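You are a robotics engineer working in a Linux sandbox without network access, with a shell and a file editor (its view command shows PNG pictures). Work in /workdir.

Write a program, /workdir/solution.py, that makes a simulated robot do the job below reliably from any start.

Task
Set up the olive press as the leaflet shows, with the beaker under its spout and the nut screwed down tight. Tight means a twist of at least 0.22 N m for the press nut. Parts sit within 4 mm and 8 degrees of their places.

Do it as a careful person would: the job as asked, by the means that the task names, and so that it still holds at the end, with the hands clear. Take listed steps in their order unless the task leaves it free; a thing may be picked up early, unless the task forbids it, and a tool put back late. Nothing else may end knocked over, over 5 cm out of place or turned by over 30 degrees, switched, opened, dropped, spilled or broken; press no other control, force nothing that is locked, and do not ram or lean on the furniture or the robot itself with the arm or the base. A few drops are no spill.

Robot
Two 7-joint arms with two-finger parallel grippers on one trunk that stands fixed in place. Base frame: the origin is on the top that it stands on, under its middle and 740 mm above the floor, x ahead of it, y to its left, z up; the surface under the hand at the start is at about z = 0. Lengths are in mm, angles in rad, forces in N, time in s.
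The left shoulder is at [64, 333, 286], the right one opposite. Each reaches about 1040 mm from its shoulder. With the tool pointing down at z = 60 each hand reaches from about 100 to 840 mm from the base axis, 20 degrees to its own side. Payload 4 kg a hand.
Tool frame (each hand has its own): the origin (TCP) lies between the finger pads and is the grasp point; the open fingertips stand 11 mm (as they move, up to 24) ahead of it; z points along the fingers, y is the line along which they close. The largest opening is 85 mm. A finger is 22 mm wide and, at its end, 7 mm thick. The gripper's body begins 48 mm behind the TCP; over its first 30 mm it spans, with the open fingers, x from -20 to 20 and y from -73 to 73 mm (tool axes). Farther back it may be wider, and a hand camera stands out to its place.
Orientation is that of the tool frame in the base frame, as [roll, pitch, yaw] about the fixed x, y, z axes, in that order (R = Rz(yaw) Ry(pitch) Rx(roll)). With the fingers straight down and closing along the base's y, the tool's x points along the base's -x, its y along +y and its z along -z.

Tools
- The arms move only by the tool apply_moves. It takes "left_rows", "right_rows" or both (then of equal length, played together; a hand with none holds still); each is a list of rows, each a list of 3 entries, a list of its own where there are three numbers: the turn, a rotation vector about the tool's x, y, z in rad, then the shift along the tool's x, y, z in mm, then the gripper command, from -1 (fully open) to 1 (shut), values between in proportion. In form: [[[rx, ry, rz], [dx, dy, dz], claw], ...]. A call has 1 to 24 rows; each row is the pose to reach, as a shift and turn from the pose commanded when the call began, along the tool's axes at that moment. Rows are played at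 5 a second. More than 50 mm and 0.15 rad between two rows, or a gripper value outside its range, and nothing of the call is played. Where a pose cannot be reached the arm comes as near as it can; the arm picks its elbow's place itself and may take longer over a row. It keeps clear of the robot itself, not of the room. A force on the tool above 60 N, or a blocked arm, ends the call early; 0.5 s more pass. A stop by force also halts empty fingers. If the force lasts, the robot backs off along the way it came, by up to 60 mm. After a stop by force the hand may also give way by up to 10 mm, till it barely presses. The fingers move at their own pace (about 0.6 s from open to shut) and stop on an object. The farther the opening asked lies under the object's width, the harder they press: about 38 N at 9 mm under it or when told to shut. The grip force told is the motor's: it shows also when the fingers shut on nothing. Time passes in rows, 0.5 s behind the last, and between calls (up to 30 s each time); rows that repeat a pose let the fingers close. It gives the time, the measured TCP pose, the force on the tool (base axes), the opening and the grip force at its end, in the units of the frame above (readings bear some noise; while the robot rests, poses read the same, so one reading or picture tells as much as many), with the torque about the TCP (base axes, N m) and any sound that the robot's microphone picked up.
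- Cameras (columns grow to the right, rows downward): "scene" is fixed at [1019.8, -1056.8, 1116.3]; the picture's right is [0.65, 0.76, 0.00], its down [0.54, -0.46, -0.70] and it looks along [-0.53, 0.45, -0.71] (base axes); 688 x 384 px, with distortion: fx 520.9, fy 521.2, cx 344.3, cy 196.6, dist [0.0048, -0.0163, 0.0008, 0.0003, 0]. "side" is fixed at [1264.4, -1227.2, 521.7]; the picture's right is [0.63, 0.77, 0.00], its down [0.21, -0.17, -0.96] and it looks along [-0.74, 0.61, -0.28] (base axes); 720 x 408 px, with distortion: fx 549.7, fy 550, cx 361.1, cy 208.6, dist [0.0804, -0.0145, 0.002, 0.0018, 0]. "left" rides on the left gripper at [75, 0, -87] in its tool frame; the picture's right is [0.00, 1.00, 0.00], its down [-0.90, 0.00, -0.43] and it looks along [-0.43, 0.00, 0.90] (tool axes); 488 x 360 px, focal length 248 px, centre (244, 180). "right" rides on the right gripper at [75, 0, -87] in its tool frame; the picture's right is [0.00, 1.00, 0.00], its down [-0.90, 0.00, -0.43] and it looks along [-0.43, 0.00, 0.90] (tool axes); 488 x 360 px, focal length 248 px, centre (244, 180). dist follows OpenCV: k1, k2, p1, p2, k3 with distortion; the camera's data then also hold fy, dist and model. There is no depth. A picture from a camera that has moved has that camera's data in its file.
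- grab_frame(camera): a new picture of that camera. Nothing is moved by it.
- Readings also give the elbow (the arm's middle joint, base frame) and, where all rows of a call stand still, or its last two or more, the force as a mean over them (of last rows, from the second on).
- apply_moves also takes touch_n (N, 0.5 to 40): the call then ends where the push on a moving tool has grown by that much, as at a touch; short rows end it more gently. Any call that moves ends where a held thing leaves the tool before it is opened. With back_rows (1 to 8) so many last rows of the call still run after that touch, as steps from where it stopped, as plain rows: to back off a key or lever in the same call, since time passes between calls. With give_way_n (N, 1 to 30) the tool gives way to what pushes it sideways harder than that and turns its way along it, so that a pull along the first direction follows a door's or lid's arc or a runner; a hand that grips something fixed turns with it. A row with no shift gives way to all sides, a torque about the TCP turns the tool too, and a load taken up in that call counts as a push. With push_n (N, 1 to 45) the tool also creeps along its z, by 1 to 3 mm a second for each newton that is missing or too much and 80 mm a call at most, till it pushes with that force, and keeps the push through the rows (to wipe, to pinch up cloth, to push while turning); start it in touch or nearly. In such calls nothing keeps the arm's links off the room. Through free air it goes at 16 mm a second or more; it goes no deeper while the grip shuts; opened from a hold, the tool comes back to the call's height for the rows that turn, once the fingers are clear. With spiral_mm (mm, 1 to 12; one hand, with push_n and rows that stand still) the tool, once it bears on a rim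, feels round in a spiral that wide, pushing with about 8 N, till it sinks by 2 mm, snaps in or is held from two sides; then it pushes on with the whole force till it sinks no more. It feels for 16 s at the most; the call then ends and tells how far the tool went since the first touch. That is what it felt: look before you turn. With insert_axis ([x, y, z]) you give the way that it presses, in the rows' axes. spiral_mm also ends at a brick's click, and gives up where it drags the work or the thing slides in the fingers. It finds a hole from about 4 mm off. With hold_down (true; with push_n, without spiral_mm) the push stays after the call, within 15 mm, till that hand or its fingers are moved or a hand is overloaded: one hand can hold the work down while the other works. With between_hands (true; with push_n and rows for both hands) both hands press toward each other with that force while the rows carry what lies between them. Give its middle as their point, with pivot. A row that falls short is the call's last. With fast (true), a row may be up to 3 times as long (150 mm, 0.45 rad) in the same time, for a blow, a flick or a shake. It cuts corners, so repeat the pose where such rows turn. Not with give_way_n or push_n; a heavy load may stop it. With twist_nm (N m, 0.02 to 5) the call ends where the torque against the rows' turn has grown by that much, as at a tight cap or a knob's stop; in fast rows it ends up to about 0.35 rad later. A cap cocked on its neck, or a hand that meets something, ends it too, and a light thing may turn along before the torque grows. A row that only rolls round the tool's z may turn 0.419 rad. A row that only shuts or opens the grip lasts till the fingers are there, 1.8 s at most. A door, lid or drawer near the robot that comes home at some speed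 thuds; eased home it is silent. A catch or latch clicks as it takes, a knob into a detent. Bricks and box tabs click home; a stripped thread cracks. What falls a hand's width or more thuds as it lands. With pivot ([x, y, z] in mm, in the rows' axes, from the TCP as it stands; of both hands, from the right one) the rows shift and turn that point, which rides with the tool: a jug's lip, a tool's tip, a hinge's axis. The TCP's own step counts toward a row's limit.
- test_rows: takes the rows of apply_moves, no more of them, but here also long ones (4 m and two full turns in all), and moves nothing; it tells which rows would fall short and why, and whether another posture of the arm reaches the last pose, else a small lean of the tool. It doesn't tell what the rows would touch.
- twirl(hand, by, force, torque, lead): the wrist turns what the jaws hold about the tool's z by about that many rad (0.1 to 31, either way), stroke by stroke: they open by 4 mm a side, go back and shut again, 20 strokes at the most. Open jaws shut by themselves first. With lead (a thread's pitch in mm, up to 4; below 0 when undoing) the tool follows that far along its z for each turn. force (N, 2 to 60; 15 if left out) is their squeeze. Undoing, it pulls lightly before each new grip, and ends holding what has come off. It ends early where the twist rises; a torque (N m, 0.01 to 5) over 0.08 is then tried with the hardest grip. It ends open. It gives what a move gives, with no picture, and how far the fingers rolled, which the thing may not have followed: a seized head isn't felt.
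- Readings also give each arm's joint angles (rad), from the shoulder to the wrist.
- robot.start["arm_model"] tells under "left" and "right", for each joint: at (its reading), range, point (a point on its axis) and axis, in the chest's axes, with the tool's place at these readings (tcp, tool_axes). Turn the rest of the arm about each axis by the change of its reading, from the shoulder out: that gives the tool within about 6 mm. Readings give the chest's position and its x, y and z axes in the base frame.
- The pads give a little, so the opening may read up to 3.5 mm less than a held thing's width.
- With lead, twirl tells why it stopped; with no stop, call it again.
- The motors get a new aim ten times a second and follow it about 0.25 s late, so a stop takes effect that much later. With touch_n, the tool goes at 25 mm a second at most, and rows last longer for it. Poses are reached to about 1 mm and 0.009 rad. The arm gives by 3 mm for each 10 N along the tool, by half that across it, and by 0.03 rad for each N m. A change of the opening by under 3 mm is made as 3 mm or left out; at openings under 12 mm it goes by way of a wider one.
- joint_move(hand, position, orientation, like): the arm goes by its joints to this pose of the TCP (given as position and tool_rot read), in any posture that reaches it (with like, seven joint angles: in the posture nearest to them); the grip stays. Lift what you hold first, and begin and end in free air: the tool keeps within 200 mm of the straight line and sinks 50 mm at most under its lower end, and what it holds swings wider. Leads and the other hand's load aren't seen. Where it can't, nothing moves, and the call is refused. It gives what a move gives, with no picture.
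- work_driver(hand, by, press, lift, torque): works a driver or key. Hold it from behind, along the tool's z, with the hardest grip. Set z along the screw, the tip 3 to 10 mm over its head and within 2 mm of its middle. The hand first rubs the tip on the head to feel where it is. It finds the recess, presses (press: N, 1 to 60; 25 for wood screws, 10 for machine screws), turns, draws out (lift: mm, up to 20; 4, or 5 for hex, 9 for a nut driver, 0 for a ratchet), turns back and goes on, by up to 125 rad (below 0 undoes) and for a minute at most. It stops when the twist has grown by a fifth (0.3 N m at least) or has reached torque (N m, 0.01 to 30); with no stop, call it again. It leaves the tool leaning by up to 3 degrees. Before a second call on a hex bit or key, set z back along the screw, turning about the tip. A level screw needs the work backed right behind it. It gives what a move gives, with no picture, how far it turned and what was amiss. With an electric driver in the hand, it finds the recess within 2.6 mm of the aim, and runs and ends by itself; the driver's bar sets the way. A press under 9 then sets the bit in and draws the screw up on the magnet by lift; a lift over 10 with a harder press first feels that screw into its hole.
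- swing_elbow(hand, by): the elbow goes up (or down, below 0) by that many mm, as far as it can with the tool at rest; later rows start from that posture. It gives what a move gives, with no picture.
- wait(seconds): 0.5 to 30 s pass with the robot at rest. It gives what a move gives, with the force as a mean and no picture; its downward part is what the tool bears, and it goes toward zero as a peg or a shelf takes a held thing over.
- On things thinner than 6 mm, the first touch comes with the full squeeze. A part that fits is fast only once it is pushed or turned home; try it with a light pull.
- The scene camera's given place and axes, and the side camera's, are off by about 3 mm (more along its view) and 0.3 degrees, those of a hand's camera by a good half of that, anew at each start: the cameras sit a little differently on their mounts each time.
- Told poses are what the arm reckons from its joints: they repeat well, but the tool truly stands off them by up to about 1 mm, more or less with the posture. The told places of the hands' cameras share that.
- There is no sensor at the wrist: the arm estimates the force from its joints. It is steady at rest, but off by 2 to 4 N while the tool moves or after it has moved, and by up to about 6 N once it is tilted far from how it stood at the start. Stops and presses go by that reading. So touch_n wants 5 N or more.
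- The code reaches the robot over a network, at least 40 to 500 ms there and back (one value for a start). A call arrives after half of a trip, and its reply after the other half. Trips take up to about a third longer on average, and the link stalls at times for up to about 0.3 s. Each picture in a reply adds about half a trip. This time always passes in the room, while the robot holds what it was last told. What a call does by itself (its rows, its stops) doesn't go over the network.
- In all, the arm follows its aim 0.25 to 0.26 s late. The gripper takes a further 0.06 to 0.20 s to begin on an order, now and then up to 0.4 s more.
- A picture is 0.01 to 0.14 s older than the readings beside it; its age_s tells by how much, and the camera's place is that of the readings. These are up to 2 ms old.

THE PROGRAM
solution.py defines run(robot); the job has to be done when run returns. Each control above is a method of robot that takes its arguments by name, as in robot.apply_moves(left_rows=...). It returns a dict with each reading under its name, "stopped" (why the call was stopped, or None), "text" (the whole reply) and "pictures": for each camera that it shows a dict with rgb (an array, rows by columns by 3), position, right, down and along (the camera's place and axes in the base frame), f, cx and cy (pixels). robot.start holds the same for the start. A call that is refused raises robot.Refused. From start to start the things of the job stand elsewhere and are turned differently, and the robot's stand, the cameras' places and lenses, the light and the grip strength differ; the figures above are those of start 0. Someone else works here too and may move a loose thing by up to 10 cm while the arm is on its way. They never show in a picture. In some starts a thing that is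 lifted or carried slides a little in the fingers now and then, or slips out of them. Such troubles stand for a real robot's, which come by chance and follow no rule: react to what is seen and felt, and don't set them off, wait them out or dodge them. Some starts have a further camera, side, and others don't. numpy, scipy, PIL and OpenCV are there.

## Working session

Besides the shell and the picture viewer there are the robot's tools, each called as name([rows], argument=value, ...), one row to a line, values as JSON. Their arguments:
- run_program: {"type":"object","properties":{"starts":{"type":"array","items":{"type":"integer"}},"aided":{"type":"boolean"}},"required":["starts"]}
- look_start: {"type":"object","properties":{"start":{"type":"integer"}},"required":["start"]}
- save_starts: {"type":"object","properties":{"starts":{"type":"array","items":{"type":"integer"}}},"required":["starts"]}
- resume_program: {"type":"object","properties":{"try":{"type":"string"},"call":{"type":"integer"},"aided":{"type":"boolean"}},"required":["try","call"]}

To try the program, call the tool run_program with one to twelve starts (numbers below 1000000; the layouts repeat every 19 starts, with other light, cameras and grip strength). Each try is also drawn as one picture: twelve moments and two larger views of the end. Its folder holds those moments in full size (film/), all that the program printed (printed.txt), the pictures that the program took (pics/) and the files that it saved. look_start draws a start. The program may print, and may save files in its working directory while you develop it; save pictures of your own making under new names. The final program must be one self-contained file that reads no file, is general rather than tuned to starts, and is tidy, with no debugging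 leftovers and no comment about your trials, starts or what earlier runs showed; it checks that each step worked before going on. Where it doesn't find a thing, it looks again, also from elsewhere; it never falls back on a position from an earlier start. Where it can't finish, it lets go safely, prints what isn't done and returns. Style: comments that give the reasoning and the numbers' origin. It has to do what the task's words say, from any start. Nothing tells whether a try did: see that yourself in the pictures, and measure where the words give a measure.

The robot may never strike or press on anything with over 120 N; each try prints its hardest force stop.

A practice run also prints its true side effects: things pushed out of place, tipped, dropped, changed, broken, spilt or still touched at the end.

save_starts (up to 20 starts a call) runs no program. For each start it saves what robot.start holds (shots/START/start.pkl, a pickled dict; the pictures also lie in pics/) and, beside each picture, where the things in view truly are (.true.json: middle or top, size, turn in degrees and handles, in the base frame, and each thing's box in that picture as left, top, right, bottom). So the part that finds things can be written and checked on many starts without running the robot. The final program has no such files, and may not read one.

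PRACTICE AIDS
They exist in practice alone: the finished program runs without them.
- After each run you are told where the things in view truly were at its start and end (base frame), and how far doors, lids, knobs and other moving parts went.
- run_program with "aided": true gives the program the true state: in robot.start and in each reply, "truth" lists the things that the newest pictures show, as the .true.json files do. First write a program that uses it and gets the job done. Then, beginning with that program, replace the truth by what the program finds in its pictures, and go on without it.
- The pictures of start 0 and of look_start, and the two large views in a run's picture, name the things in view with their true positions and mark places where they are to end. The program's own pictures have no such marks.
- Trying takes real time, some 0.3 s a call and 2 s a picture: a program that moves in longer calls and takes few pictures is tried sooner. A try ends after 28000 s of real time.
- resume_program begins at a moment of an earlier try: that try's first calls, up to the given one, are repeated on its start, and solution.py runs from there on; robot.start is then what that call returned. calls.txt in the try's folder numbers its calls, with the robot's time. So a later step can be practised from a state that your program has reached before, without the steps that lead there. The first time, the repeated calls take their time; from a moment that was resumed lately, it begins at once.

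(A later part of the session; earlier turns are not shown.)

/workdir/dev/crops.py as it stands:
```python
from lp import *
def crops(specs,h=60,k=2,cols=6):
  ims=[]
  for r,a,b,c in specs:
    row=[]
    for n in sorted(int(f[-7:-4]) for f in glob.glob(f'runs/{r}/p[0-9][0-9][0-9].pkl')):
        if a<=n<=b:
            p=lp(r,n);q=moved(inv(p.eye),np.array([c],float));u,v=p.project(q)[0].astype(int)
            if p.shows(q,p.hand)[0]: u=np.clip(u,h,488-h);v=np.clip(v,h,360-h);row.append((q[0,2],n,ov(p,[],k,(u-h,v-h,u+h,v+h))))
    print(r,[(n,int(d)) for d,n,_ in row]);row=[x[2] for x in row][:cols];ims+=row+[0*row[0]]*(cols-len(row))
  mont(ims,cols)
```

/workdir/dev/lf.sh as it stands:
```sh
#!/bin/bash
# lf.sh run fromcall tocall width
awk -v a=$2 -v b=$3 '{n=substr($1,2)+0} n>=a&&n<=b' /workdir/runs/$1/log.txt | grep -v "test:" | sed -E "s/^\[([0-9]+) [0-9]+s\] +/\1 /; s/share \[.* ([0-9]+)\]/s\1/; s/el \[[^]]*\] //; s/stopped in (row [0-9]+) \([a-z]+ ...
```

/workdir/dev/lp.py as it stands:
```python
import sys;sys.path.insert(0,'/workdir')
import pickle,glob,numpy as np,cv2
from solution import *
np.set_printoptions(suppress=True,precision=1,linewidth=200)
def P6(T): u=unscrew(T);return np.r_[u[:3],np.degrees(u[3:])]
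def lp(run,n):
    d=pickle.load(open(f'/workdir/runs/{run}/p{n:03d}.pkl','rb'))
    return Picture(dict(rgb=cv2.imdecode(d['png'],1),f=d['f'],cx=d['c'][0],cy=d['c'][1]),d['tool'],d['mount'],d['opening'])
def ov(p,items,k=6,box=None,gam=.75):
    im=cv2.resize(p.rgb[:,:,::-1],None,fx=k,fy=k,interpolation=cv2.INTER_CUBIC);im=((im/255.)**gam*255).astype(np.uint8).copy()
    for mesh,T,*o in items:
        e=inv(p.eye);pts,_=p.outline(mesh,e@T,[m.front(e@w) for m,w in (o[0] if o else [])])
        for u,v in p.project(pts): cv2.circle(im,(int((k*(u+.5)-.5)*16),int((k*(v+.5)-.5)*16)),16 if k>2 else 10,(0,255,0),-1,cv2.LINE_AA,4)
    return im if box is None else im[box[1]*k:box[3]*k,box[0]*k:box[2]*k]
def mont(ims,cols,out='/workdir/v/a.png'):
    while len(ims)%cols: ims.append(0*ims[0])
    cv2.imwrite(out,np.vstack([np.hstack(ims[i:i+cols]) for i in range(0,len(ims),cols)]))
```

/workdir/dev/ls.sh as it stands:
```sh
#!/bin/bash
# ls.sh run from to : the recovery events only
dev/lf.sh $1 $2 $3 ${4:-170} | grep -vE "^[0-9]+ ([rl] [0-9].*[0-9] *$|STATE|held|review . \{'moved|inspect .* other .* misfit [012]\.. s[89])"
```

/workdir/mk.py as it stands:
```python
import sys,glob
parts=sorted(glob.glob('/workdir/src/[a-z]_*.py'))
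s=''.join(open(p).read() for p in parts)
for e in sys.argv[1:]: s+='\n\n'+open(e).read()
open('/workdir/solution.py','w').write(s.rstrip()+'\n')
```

```bash
cd /workdir; dev/ls.sh 033_start75 0 3000 190 | sed -n '/DROP/,$p' | head -60
```

```text
125 DROP beaker at [192.8 -756.9 67.5] 1 of 13 w 0.0
125 PRINT Setback: forced drop.
130 TRUTH odd ('oil beaker', [185.0, -819.0, 26.0], 1.0, 86, [-12.0, 65.0])
150 review 3 {'lacks': ['beaker']}
150 suspects beaker 3 [[186, -816, 26], [171, -622, 31]]
175 identify beaker 3 [186. -816. 26.] (array([185., -819., 27.]), 'tilt', 86) best shares [73 72 67 66]
176 plan beaker FALLEN tilt86 w55 -> tilt0 to [320. -680.] right at [187.9 -796.2 25.8] lean 60 room 18.3/3.6 ease 25/13
221 review 3 {'new': [('beaker', [319.0, -679.0, -0.0])]}
224 plan beaker to [373. -350.] right at [319.5 -679.5 -0.2] lean 0 room 17.2/19.6 ease 17/6
249 inspect beaker fresh [128.3 0.4 16.1 -0. 0.5 0. ] misfit 0.6 s97 
250 plan mat right at [439.1 -715.4 0.1] lean -30 room 15.7/3.4 ease 40/37
288 inspect mat fresh [10. 3.4 75.3 -0. 0.2 15. ] misfit 10.7 s99 SECOND LOOK
300 inspect mat fresh [-0.7 -0.3 75.8 0.1 -0.3 -0.1] misfit 1.0 s97 
301 plan mat right at [442.8 -569. 0.2] lean -30 room 19.2/3.8 ease 40/39
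338 inspect mat fresh [10.7 2.7 98.5 -0.1 0.3 15.1] misfit 11.2 s97 SECOND LOOK
349 inspect mat fresh [0.9 -0.2 98.5 0.1 -0.2 -0. ] misfit 1.0 s96 
350 plan basket half right at [236.1 -598.8 -0.1] lean 20 room 20.0/9.2 ease 9/4
379 inspect basket half fresh [0.4 0.2 75.2 0. -0. -179.9] misfit 0.6 s95 
383 plan basket half left at [153.6 -115.2 -0.2] lean 20 room 20.0/8.4 ease 24/29
417 inspect basket half fresh [-0.6 0.1 75.4 0.2 0.2 -0.1] misfit 0.7 s85 
422 plan staple right at [311.4 -537.6 14.3] lean -15 room 9.7/3.0 ease 27/17
436 DROP staple at [323.1 -448. 103.1] 7 of 24 w 0.0
436 PRINT Setback: forced drop.
441 TRUTH odd ('basket staple', [259.0, -589.0, 4.0], -38.0, 90, [0.0, 8.0])
453 inspect beaker fresh [129. 0.8 16.7 0. 0.6 0.2] misfit 1.5 s91 SECOND LOOK
465 r 0 {'hand': 'right', 'position': [193.3, -365.0, 322.6], 'like': [-0.26496311669585526, -0.42472218486848584, 0.0, 2.121, -0.003581885400705885, 1.4554025001090396, 1.03338278830144], '
468 inspect basket half fresh [0.2 0.3 74.8 -0.1 0.1 -180. ] misfit 0.7 s94 SECOND LOOK
468 inspect basket half fresh [-0.7 0.6 75.7 0.1 0.1 -0.3] misfit 1.2 s91 SECOND LOOK
487 review 3 {'lacks': ['staple']}
487 suspects staple 3 [[257, -589, 3], [282, -542, 30], [379, -342, 38], [412, -445, 18], [166, -452, 24]]
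512 identify staple 3 [257. -589. 3.] (array([259., -590., 5.]), 'tilt', 83) best shares [91 90 87 82]
513 plan staple FALLEN tilt83 w34 -> tilt89 to [400. -657.] right at [277.4 -603.6 2. ] lean -90 room 9.2/16.9 ease 11/23
520 r 1 [249.6 -584.4 32.8] F [-0.3 0.4 -0.9] w 0.0 31.4 STOP row 1 held
520 PRINT Setback: the fingers did not close on the staple.
526 TRUTH odd ('basket staple', [263.0, -579.0, 4.0], -40.0, 90, [0.0, 8.0])
545 review 3 {'lacks': ['staple']}
545 suspects staple 3 [[264, -580, 6], [505, -392, 19], [138, -425, 19], [408, -461, 22]]
567 identify staple 3 [264. -580. 6.] (array([264., -579., 6.]), 'tilt', 86) best shares [91 90 89 84]
568 plan staple FALLEN tilt86 w4 -> tilt89 to [423. -680.] right at [281.5 -593.9 4.2] lean -90 room 1.0/3.9 ease 7/23
578 PRINT Setback: the fingers did not close on the staple.
584 TRUTH odd ('basket staple', [263.0, -579.0, 4.0], -41.0, 90, [0.0, 8.0])
604 review 3 {'lacks': ['staple']}
604 suspects staple 3 [[263, -580, 7], [503, -520, 17], [409, -456, 22], [148, -439, 10]]
626 identify staple 3 [263. -580. 7.] (array([264., -580., 5.]), 'tilt', 89) best shares [90 89 87 87]
639 NUDGE staple [264. -580. 5.] [400. -680.] right [228. -562.8 111.6]
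644 TRUTH odd ('basket staple', [281.0, -617.0, 4.0], -63.0, 90, [0.0, 8.0])
656 suspects staple 3 [[282, -618, 5], [504, -564, 18], [284, -565, 17], [142, -424, 32], [423, -457, 22]]
681 identify staple 3 [282. -618. 5.] (array([281., -618., 7.]), 'tilt', 87) best shares [91 90 90 88]
684 plan staple FALLEN tilt87 w4 -> tilt89 to [389. -700.] right at [291.5 -638.7 6.1] lean -66 room 7.0/3.9 ease 45/40
692 PRINT Setback: the fingers did not close on the staple.
717 review 3 {'lacks': ['staple']}
717 suspects staple 3 [[280, -618, 6], [282, -555, 17], [142, -411, 29], [406, -462, 23]]
738 identify staple 3 [280. -618. 6.] (array([280., -618., 5.]), 'tilt', 82) best shares [90 90 89 85]
739 plan staple FALLEN tilt81 w4 -> tilt89 to [380. -691.] right at [290.9 -638.5 2. ] lean -54 room 2.2/4.0 ease 26/31
765 TRUTH odd ('basket staple', [401.0, -680.0, 4.0], -150.0, 90, [0.0, 8.0])
778 review 3 {'lacks': ['staple']}
778 suspects staple 3 [[400, -680, 6], [511, -636, 16], [512, -767, 16], [427, -430, 21]]
800 identify staple 3 [400. -680. 6.] (array([400., -680., 5.]), 'tilt', 92) best shares [93 93 90 90]
803 plan staple FALLEN tilt92 w34 -> tilt0 right at [379.9 -691.6 6.2] lean -30 room 5.1/3.8 ease 17/28
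822 DROP staple at [380.8 -690.9 39.6] 1 of 32 w 0.0
```

```bash
cd /workdir; dev/ls.sh 033_start76 0 3000 190 | sed -n '/DROP/,$p' | head -50; echo ------; dev/ls.sh 033_start80 0 3000 190 | sed -n '/DROP/,$p' | head -24
```

```text
330 DROP basket half at [210.1 -533.5 32.3] 1 of 23 w 0.0
330 PRINT Setback: forced drop.
350 inspect beaker fresh [128. 0.2 18.2 -0. 1.3 -0.1] misfit 1.6 s84 SECOND LOOK
366 inspect basket half fresh [0.9 0.4 75.2 0. 0.2 179.6] misfit 1.7 s84 SECOND LOOK
388 review 3 {'lacks': ['basket half']}
388 suspects basket half 3 [[209, -514, 41]]
410 identify basket half 3 [209. -514. 41.] (array([208., -515., 41.]), 'tilt', 179) best shares [86 86 83 82]
411 plan basket half FALLEN tilt179 w26 -> tilt89 right at [246. -518.3 81.1] lean 30 room 13.9/20.0 ease 40/36
425 r 12 t9 [443.6 -705.1 64.9] F [-3. -1.1 0.3] w 25.5 21.7 STOP row 12 force
438 TRUTH odd ('basket half', [402.0, -641.0, 35.0], 119.0, 90, [0.0, 69.0])
451 review 3 {'lacks': ['basket half']}
451 suspects basket half 3 [[396, -629, 38], [266, -403, 74]]
473 identify basket half 3 [396. -629. 38.] (array([401., -640., 34.]), 'tilt', 90) best shares [90 86 78 77]
475 inspect basket half other [0.9 0.4 75.2 0. 0.2 179.6] misfit 1.7 s75 
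476 plan basket half FALLEN tilt89 w26 -> tilt0 to [367. -659.] right at [436.4 -620.9 72. ] lean 30 room 13.9/20.0 ease 26/40
499 r 11 t9 [410.9 -723. 66.9] F [-0.9 -1.8 1.8] w 26.1 21.7 STOP row 11 force
525 review 3 {'lacks': ['basket half']}
525 suspects basket half 3 [[400, -642, 44], [246, -383, 76]]
545 identify basket half 3 [400. -642. 44.] (array([400., -641., 41.]), 'tilt', 179) best shares [83 83 80 80]
547 inspect basket half other [0.9 0.4 75.2 0. 0.2 179.6] misfit 1.7 s26 
548 plan basket half FALLEN tilt179 w26 -> tilt89 right at [366.5 -659.8 80.2] lean -30 room 20.0/6.2 ease 37/31
574 TRUTH odd ('basket half', [400.0, -640.0, 35.0], 121.0, 90, [0.0, 69.0])
587 review 3 {'lacks': ['basket half']}
587 suspects basket half 3 [[394, -629, 38], [362, -294, 136]]
611 identify basket half 3 [394. -629. 38.] (array([400., -640., 34.]), 'tilt', 90) best shares [89 89 86 86]
613 inspect basket half other [0.9 0.4 75.2 0. 0.2 179.6] misfit 1.7 s76 
614 plan basket half FALLEN tilt90 w26 -> tilt0 to [367. -659.] right at [434. -619.7 72.3] lean 30 room 18.0/20.0 ease 26/40
661 review 3 {'lacks': ['basket half']}
661 suspects basket half 3 [[399, -639, 41], [253, -399, 54]]
683 identify basket half 3 [399. -639. 41.] (array([400., -640., 41.]), 'tilt', 179) best shares [85 85 84 83]
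686 plan basket half FALLEN tilt179 w26 -> tilt89 right at [366.9 -659. 80.2] lean -30 room 20.0/6.5 ease 37/31
702 r 11 t9 [365.6 -570.1 64.1] F [-2.5 -1.7 1.9] w 25.5 21.0 STOP row 11 force
723 review 3 {'lacks': ['basket half']}
723 suspects basket half 3 [[393, -630, 40], [252, -408, 52]]
744 identify basket half 3 [393. -630. 40.] (array([400., -639., 34.]), 'tilt', 90) best shares [91 88 81 81]
747 plan basket half FALLEN tilt90 w26 -> tilt0 to [367. -659.] right at [433.7 -618.8 72.1] lean 30 room 17.3/20.0 ease 26/40
768 r 12 t9 [411.5 -723.3 66.5] F [-1. -2.4 1.7] w 26.1 22.1 STOP row 12 force
794 review 3 {'lacks': ['basket half']}
794 suspects basket half 3 [[398, -641, 41]]
818 identify basket half 3 [398. -641. 41.] (array([400., -641., 41.]), 'tilt', 180) best shares [84 83 81 80]
820 inspect basket half other [0.9 0.4 75.2 0. 0.2 179.6] misfit 1.7 s32 
820 Traceback (most recent call last):
 File "solution.py", line 1827, in run
 try: _run(Spy(robot))
 ~~~~^^^^^^^^^^^^
 File "solution.py", line 1705, in run
 job.assemble()
 ~~~~~~~~~~~~^^
 File "solution.py", line 1655, in assemble
 amiss = not self.attempt(self.fill, place)
------
308 DROP basket half at [275.5 -343.2 236.6] 22 of 24 w 0.0
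308 PRINT Setback: forced drop.
313 TRUTH odd ('basket half', [1291.0, -449.0, -705.0], -91.0, 90, [-740.0, -671.0])
313 inspect beaker fresh [128. -0. 16.1 -0.1 0.5 0.1] misfit 0.5 s91 
313 inspect basket half fresh [-0.3 0.2 75.4 -0.1 0.1 179.4] misfit 1.3 s91 
330 review 3 {'lacks': ['basket half']}
330 suspects basket half 3 [[336, -287, 45]]
352 identify basket half 3 [336. -287. 45.] False best shares [56 45]
396 review 7 {'lacks': ['basket half']}
396 suspects basket half 7 [[266, -374, 46]]
416 identify basket half 3 [266. -374. 46.] False best shares [46 44]
416 PRINT Setback: no basket half is in sight.
420 inspect basket half other [-0.3 0.2 75.4 -0.1 0.1 179.4] misfit 1.3 s50 
442 review 3 {'lacks': ['basket half']}
442 suspects basket half 3 []
486 review 7 {'lacks': ['basket half']}
486 suspects basket half 7 [[218, -399, 56]]
504 identify basket half 3 [218. -399. 56.] False best shares [55 47 43]
504 PRINT Setback: no basket half is in sight.
508 inspect basket half other [-0.3 0.2 75.4 -0.1 0.1 179.4] misfit 1.3 s57 
530 review 3 {'lacks': ['basket half']}
530 suspects basket half 3 []
574 review 7 {'lacks': ['basket half']}
574 suspects basket half 7 [[285, -348, 52]]
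```

```bash
cd /workdir; python3 mk.py; export OMP_NUM_THREADS=1 PYTHONPATH=$PYTHONPATH:dev; cat > /tmp/a.py <<'E'
from crops import *
crops([('033_start76',389,410,(208,-515,41)),('033_start76',452,473,(401,-640,34)),('028_start58',770,791,(383,-625,40))],h=100,k=2,cols=3)
E
python3 /tmp/a.py
```

```text
033_start76 [(398, 266), (404, 266), (410, 267)]
033_start76 [(460, 265), (466, 267), (473, 274)]
028_start58 [(778, 304), (784, 315), (791, 316)]
```

View /workdir/v/a.png

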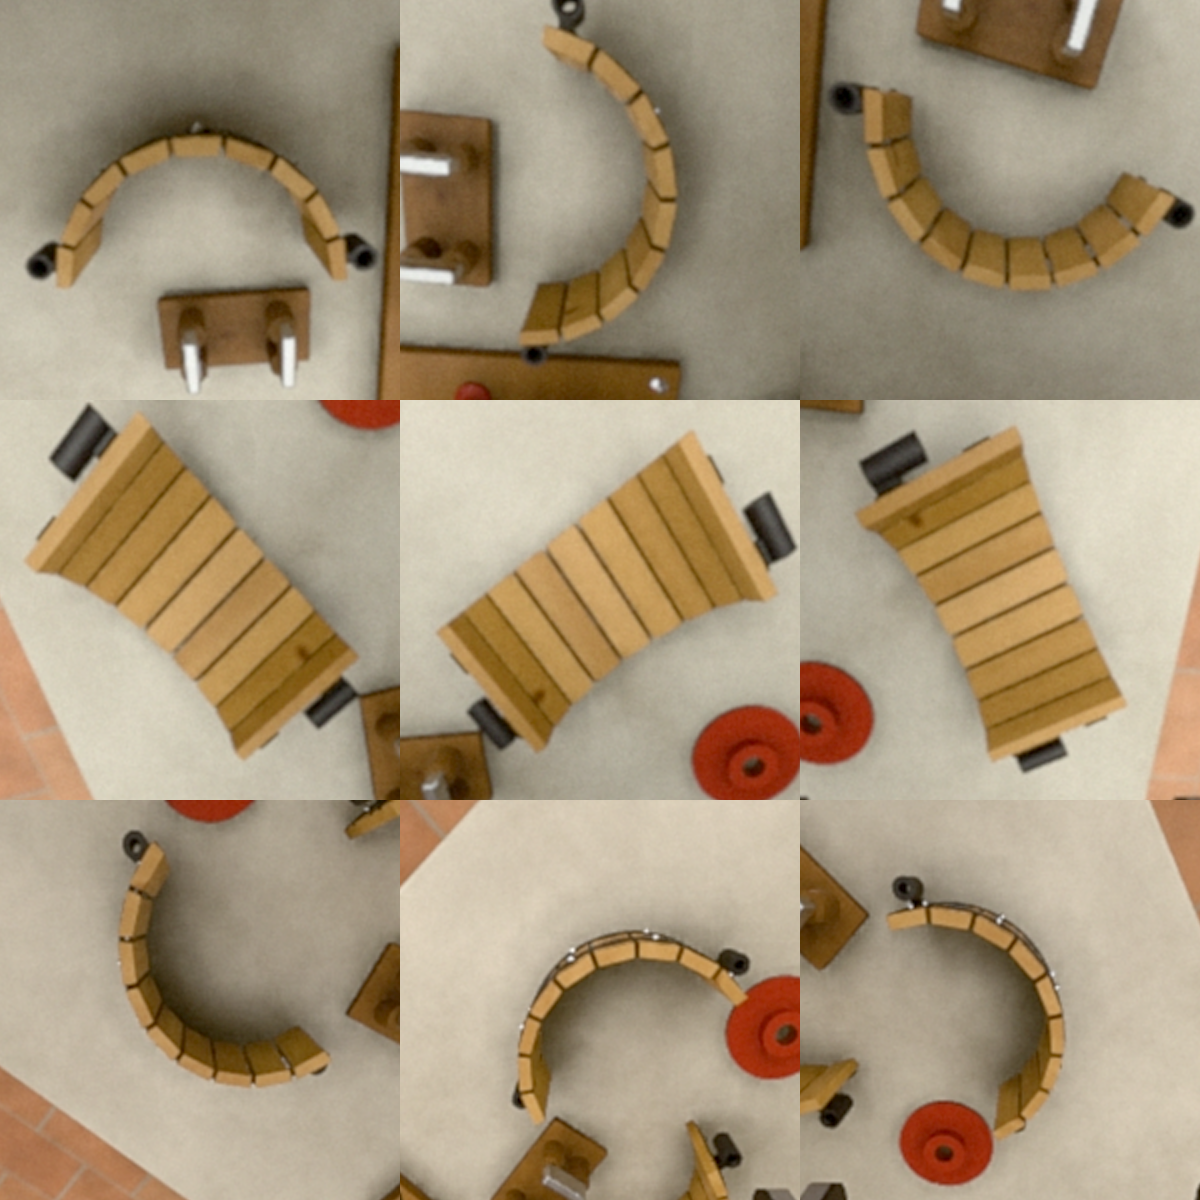

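```bash
cd /workdir && wc -l src/*.py && cat src/d_scene.py
```

```text
  317 src/a_geom.py
  292 src/b_vision.py
  187 src/c_arm.py
  206 src/d_scene.py
  152 src/e_grasp.py
  563 src/f_job.py
 1717 total
# ------------------------------------------------------------------------------------------ scene

# In the order in which they are sought: a large thing, once known, explains away what looks like
# a small one on it.
STOCK = {PRESS: 1, LEAFLET: 1, BASKET: 2, MAT: 2, REST: 1, STAPLE: 2, PLATE: 2, DISC: 1, BLOCK: 4, NUT: 1, BEAKER: 1}
# The arms' columns, and the trunk's pole with its clamp.
STAND = Mesh([tube(0, 48, 0, 330, 16, shift(62, y)) for y in (-331, 331)]
             + [tube(0, 62, 0, 130, 16), tube(0, 40, 130, 330, 16)])
SPINDLE = Mesh([tube(0, 7.5, TRAY_FLOOR, SPINDLE_TOP, 16)])
SURE = 0.6          # of a part's edges so many are met where it truly lies, mostly about 0.9
PROVEN = 0.72       # where a part may just as well not be, clutter meets up to 0.7 of them


@dataclass(eq=False)
class Thing:
    kind: Kind
    pose: np.ndarray
    loose: bool = True      # it lies about on the table, where someone may move it

    @property
    def middle(self):
        return moved(self.pose, self.kind.mesh.middle)

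    @property
    def astray(self):
        """Whether it has fallen over or onto something. Only staples stand on their rest."""
        raised = self.kind.mesh.foot(self.pose) > 5 and self.kind is not STAPLE
        return self.loose and (tilt(self.pose) > 5 or raised)

    def rolled(self, degrees):
        """Its like, turned about the x axis through its middle."""
        middle = self.kind.mesh.middle
        return Thing(self.kind, self.pose @ shift(*middle) @ turn('x', degrees) @ shift(*-middle))

    def sliding(self, mm, degrees):
        """The spread if it has kept its height and its tilt."""
        return mm, mm, 0.3, 0.1, 0.1, degrees if self.kind.period or tilt(self.pose) > 5 else 0.01


class Scene:
    """What is known to be where."""

    def __init__(self):
        self.things = []
        self.last = {}          # for each kind, where one was before it went out of sight
        self.dropped = set()    # the kinds of which one may lie any way up

    def all(self, kind):
        return [thing for thing in self.things if thing.kind is kind]

    def forget(self, thing):
        self.things = [other for other in self.things if other is not thing]
        self.last[thing.kind] = thing.middle

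    def lose(self, thing):
        self.forget(thing)
        self.dropped.add(thing.kind)

    def lacks(self, kind):
        return len(self.all(kind)) < STOCK[kind]

    def others(self, thing=None):
        return [(STAND, np.eye(4))] + [(other.kind.mesh, other.pose) for other in self.things if other is not thing]

    def cloud(self, thing=None):
        """Points on everything but thing."""
        return np.vstack([moved(pose, mesh.skin) for mesh, pose in self.others(thing)])

    def shown(self, thing, points, picture):
        """Which of these points of thing are in the picture and behind nothing else."""
        eye = inv(picture.eye)
        screens = np.vstack([picture.hand] + [mesh.front(eye @ pose) for mesh, pose in self.others(thing)])
        return picture.shows(moved(eye @ thing.pose, points), screens)

    def showing(self, thing, pictures, least):
        """The pictures that should show at least that part of thing, and a loose one not at a flat angle."""
        rays = [picture.eye[:3, 3] - thing.pose[:3, 3] for picture in pictures]
        return [picture for picture, ray in zip(pictures, rays) if (ray[2] > 0.65 * norm(ray) or not thing.loose)
                and self.shown(thing, thing.kind.mesh.plan[0], picture).mean() >= least]

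    def sight(self, thing, pictures, spread, least=0.6, fitter=match):
        """Fits thing. Returns its pose and the share of its edges met, which is None if no picture shows it."""
        pictures = self.showing(thing, pictures, least)
        if not pictures:
            return thing.pose, None
        starts = [thing.pose] + [thing.pose @ turn('z', angle) for angle in thing.kind.doubles if thing.loose]
        pivot = shift(*thing.pose[:3, 3])
        return max((fitter(thing.kind.mesh, start, pictures, spread, self.others(thing), pivot) for start in starts),
                   key=lambda result: result[1])

    def coloured(self, thing, pictures):
        """Whether it has its colour wherever that shows."""
        spots = thing.kind.mesh.skin[-40:] if thing.astray else np.array(thing.kind.spots, float)
        hues = np.concatenate([picture.likeness(thing.kind.colour)[picture.pixels(moved(thing.pose, spots), np.zeros((1, 3)))]
                               [self.shown(thing, spots + [0, 0, 0.5], picture), 0] for picture in pictures])
        return len(hues) == 0 or hues.mean() > 0.6

    def covered(self, thing):
        """Whether something else is known to stand in its place."""
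        foot = moved(thing.pose, np.array(thing.kind.spots) * [1, 1, 0] + [0, 0, 4])
        return hidden(moved(FROM_ABOVE, foot), np.vstack([mesh.front(FROM_ABOVE @ pose) for mesh, pose in self.others(thing)])).any()

    def guesses(self, kind, pictures):
        """Things of that kind as they may stand, each with the pictures in which to check that."""
        if kind is STAPLE:      # too small to be found alone, but they stand in the sockets of their rest
            return [(Thing(kind, rest.pose @ shift(0, y, 40 - STAPLE_DEPTH)), pictures) for rest in self.all(REST) for y in (-28, 28)]
        return [(Thing(kind, pose, loose=kind not in (PRESS, LEAFLET)), [picture])
                for picture in pictures for pose in picture.guesses(kind, STOCK[kind] + 2)]

    def discover(self, kind, pictures):
        """Adds the things of that kind that stand upright on the table."""
        least, found = 0.35 if kind is LEAFLET else 0.6, []
        for thing, first in self.guesses(kind, pictures):
            if self.covered(thing) or any(share > 0.8 and apart(thing.pose, other.pose)[0] < 4 for share, other in found):
                continue
            thing.pose, share = self.sight(thing, first, thing.sliding(2, 3), least)
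            if share and share > 0.45 and self.coloured(thing, first):
                thing.pose, share = self.sight(thing, pictures, thing.sliding(1, 1), least)
                found.append((share or 0, thing))
        for share, thing in sorted(found, key=lambda entry: -entry[0]):
            sure = self.upright(thing, share, pictures) if kind in self.dropped else share > SURE
            if sure and self.lacks(kind) and not self.covered(thing) and self.coloured(thing, pictures):
                self.things.append(thing)

    def upright(self, thing, share, pictures):
        """Whether a part that may have fallen surely stands as it should. One picture would not tell."""
        if share < 0.8 or len(self.showing(thing, pictures, 0.6)) < 2:
            return False
        # Standing on its head, a basket half or the nut still meets all but a twentieth of these edges.
        return 180 in thing.kind.rolls or share > (self.sight(thing.rolled(180), pictures, thing.sliding(1, 1))[1] or 0) + 0.03

    def review(self, pictures):
        """Follows the loose things, forgets those that are gone and seeks all that are lacking."""
        for thing in [thing for thing in self.things if thing.loose]:
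            pose, share = self.sight(thing, pictures, thing.sliding(1.5, 2))
            if share is not None:
                thing.pose = pose
                if share < SURE - 0.1:
                    self.forget(thing)
        for kind in STOCK:
            if self.lacks(kind):
                self.discover(kind, pictures)

    # ------------------------------------------------- parts that lie any way up, and on anything

    def unexplained(self, kind, picture):
        """The clear edges that no known thing accounts for. Those beside none of that kind's colour count half."""
        eye = inv(picture.eye)
        fronts = {thing: thing.kind.mesh.front(eye @ thing.pose) for thing in self.things}
        # The drawings of the leaflet and the thread of the spindle could pass for anything.
        faces = [fronts[thing] for thing in self.all(LEAFLET) + self.all(kind)]
        faces += [SPINDLE.front(eye @ press.pose) for press in self.all(PRESS)]
        known = picture.mask(np.vstack([picture.hand, STAND.front(eye), *faces]))
        for thing in self.things:
            screens = [front for other, front in fronts.items() if other is not thing]
            points, _ = picture.outline(thing.kind.mesh, eye @ thing.pose, screens)
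            columns, rows = picture.project(points).round().astype(int).T
            known[rows, columns] = 1
        wide = np.ones((5, 5))
        clear = (picture.edges[0] > 0.45) & (cv2.dilate(known, wide) == 0)
        return clear * (1 + cv2.dilate(picture.likeness(kind.colour), wide)) / 2

    def suspects(self, kind, pictures):
        """The likeliest places of such a part: the best matches where unexplained edges of its colour crowd."""
        radius = kind.mesh.radius
        views = [(picture, self.unexplained(kind, picture)) for picture in pictures]
        grid = np.mgrid[TABLE[0]:TABLE[1]:7, TABLE[2]:TABLE[3]:7, 6:SPINDLE_TOP:7].reshape(3, -1).T
        borne = KDTree(self.cloud()[::8]).query(grid, distance_upper_bound=radius / 2)[0] < radius
        grid = grid[borne | (grid[:, 2] < 0.75 * radius)]
        crowds, seen = [], []
        for picture, wanted in views:
            edges = np.maximum(2 * wanted - 1, 0) * picture.edges[0] ** (3 if kind is STAPLE else 1)    # steel gleams
            crowd = cv2.GaussianBlur(edges, (0, 0), radius * picture.focus / picture.eye[2, 3] / 3)
            pixels = picture.pixels(grid, np.zeros((1, 3)))
            seen.append(np.pad(1 - picture.mask(picture.hand)[1:-1, 1:-1], 1)[pixels][:, 0])
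            crowds.append(np.sqrt(crowd)[pixels][:, 0] * seen[-1])
        scores, found = np.sum(crowds, axis=0) / (np.sum(seen, axis=0) + 0.5), []
        if kind in self.last:       # most parts come to rest near where they fell
            scores *= np.interp(norm((grid - self.last[kind])[:, :2], axis=1), [50, 200], [1.3, 1])
        for _ in range(6 if kind.colour == 'grey' else 3):      # every glint is grey
            best = np.argmax(scores)
            showing = [view for view, shown in zip(views, seen) if shown[best]]
            found += tumble(kind.mesh, grid[best], showing)[:1] if showing else []
            scores[norm((grid - grid[best])[:, :2], axis=1) < 1.3 * radius] = 0
        things = [Thing(kind, pose) for _, pose in sorted(found, key=lambda entry: -entry[0])]
        spots = [thing.middle for thing in things if self.coloured(thing, pictures)]
        return [spot for i, spot in enumerate(spots) if all(norm(spot - better) > radius for better in spots[:i])]

    def identify(self, kind, spot, pictures):
        """Adds the part if close pictures show it near spot, and tells whether they do."""
        mesh, found = kind.mesh, []
        views = [(picture, self.unexplained(kind, picture)) for picture in pictures]
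        for (score, pose), flip in itertools.product(tumble(mesh, spot, views), (0, 180)):  # most look alike upside down
            thing = min((Thing(kind, pose).rolled(flip + roll) for roll in kind.rolls), key=lambda like: tilt(like.pose))
            showing = self.showing(thing, pictures, 0.4)
            if len(showing) > 1:
                thing.pose, share = track(mesh, thing.pose, showing, [(1, 1, 1, 2, 2, 2), (2, 2, 3, 5, 5, 5)],
                                          self.others(), shift(*thing.middle))
                if share > PROVEN and mesh.foot(thing.pose) > -5 and self.coloured(thing, showing):
                    found.append((share * np.sqrt(score), thing))
        if found:
            _, thing = max(found, key=lambda entry: entry[0])
            thing.pose = shift(z=max(0, -mesh.foot(thing.pose))) @ thing.pose
            self.things.append(thing)
        return bool(found)
```

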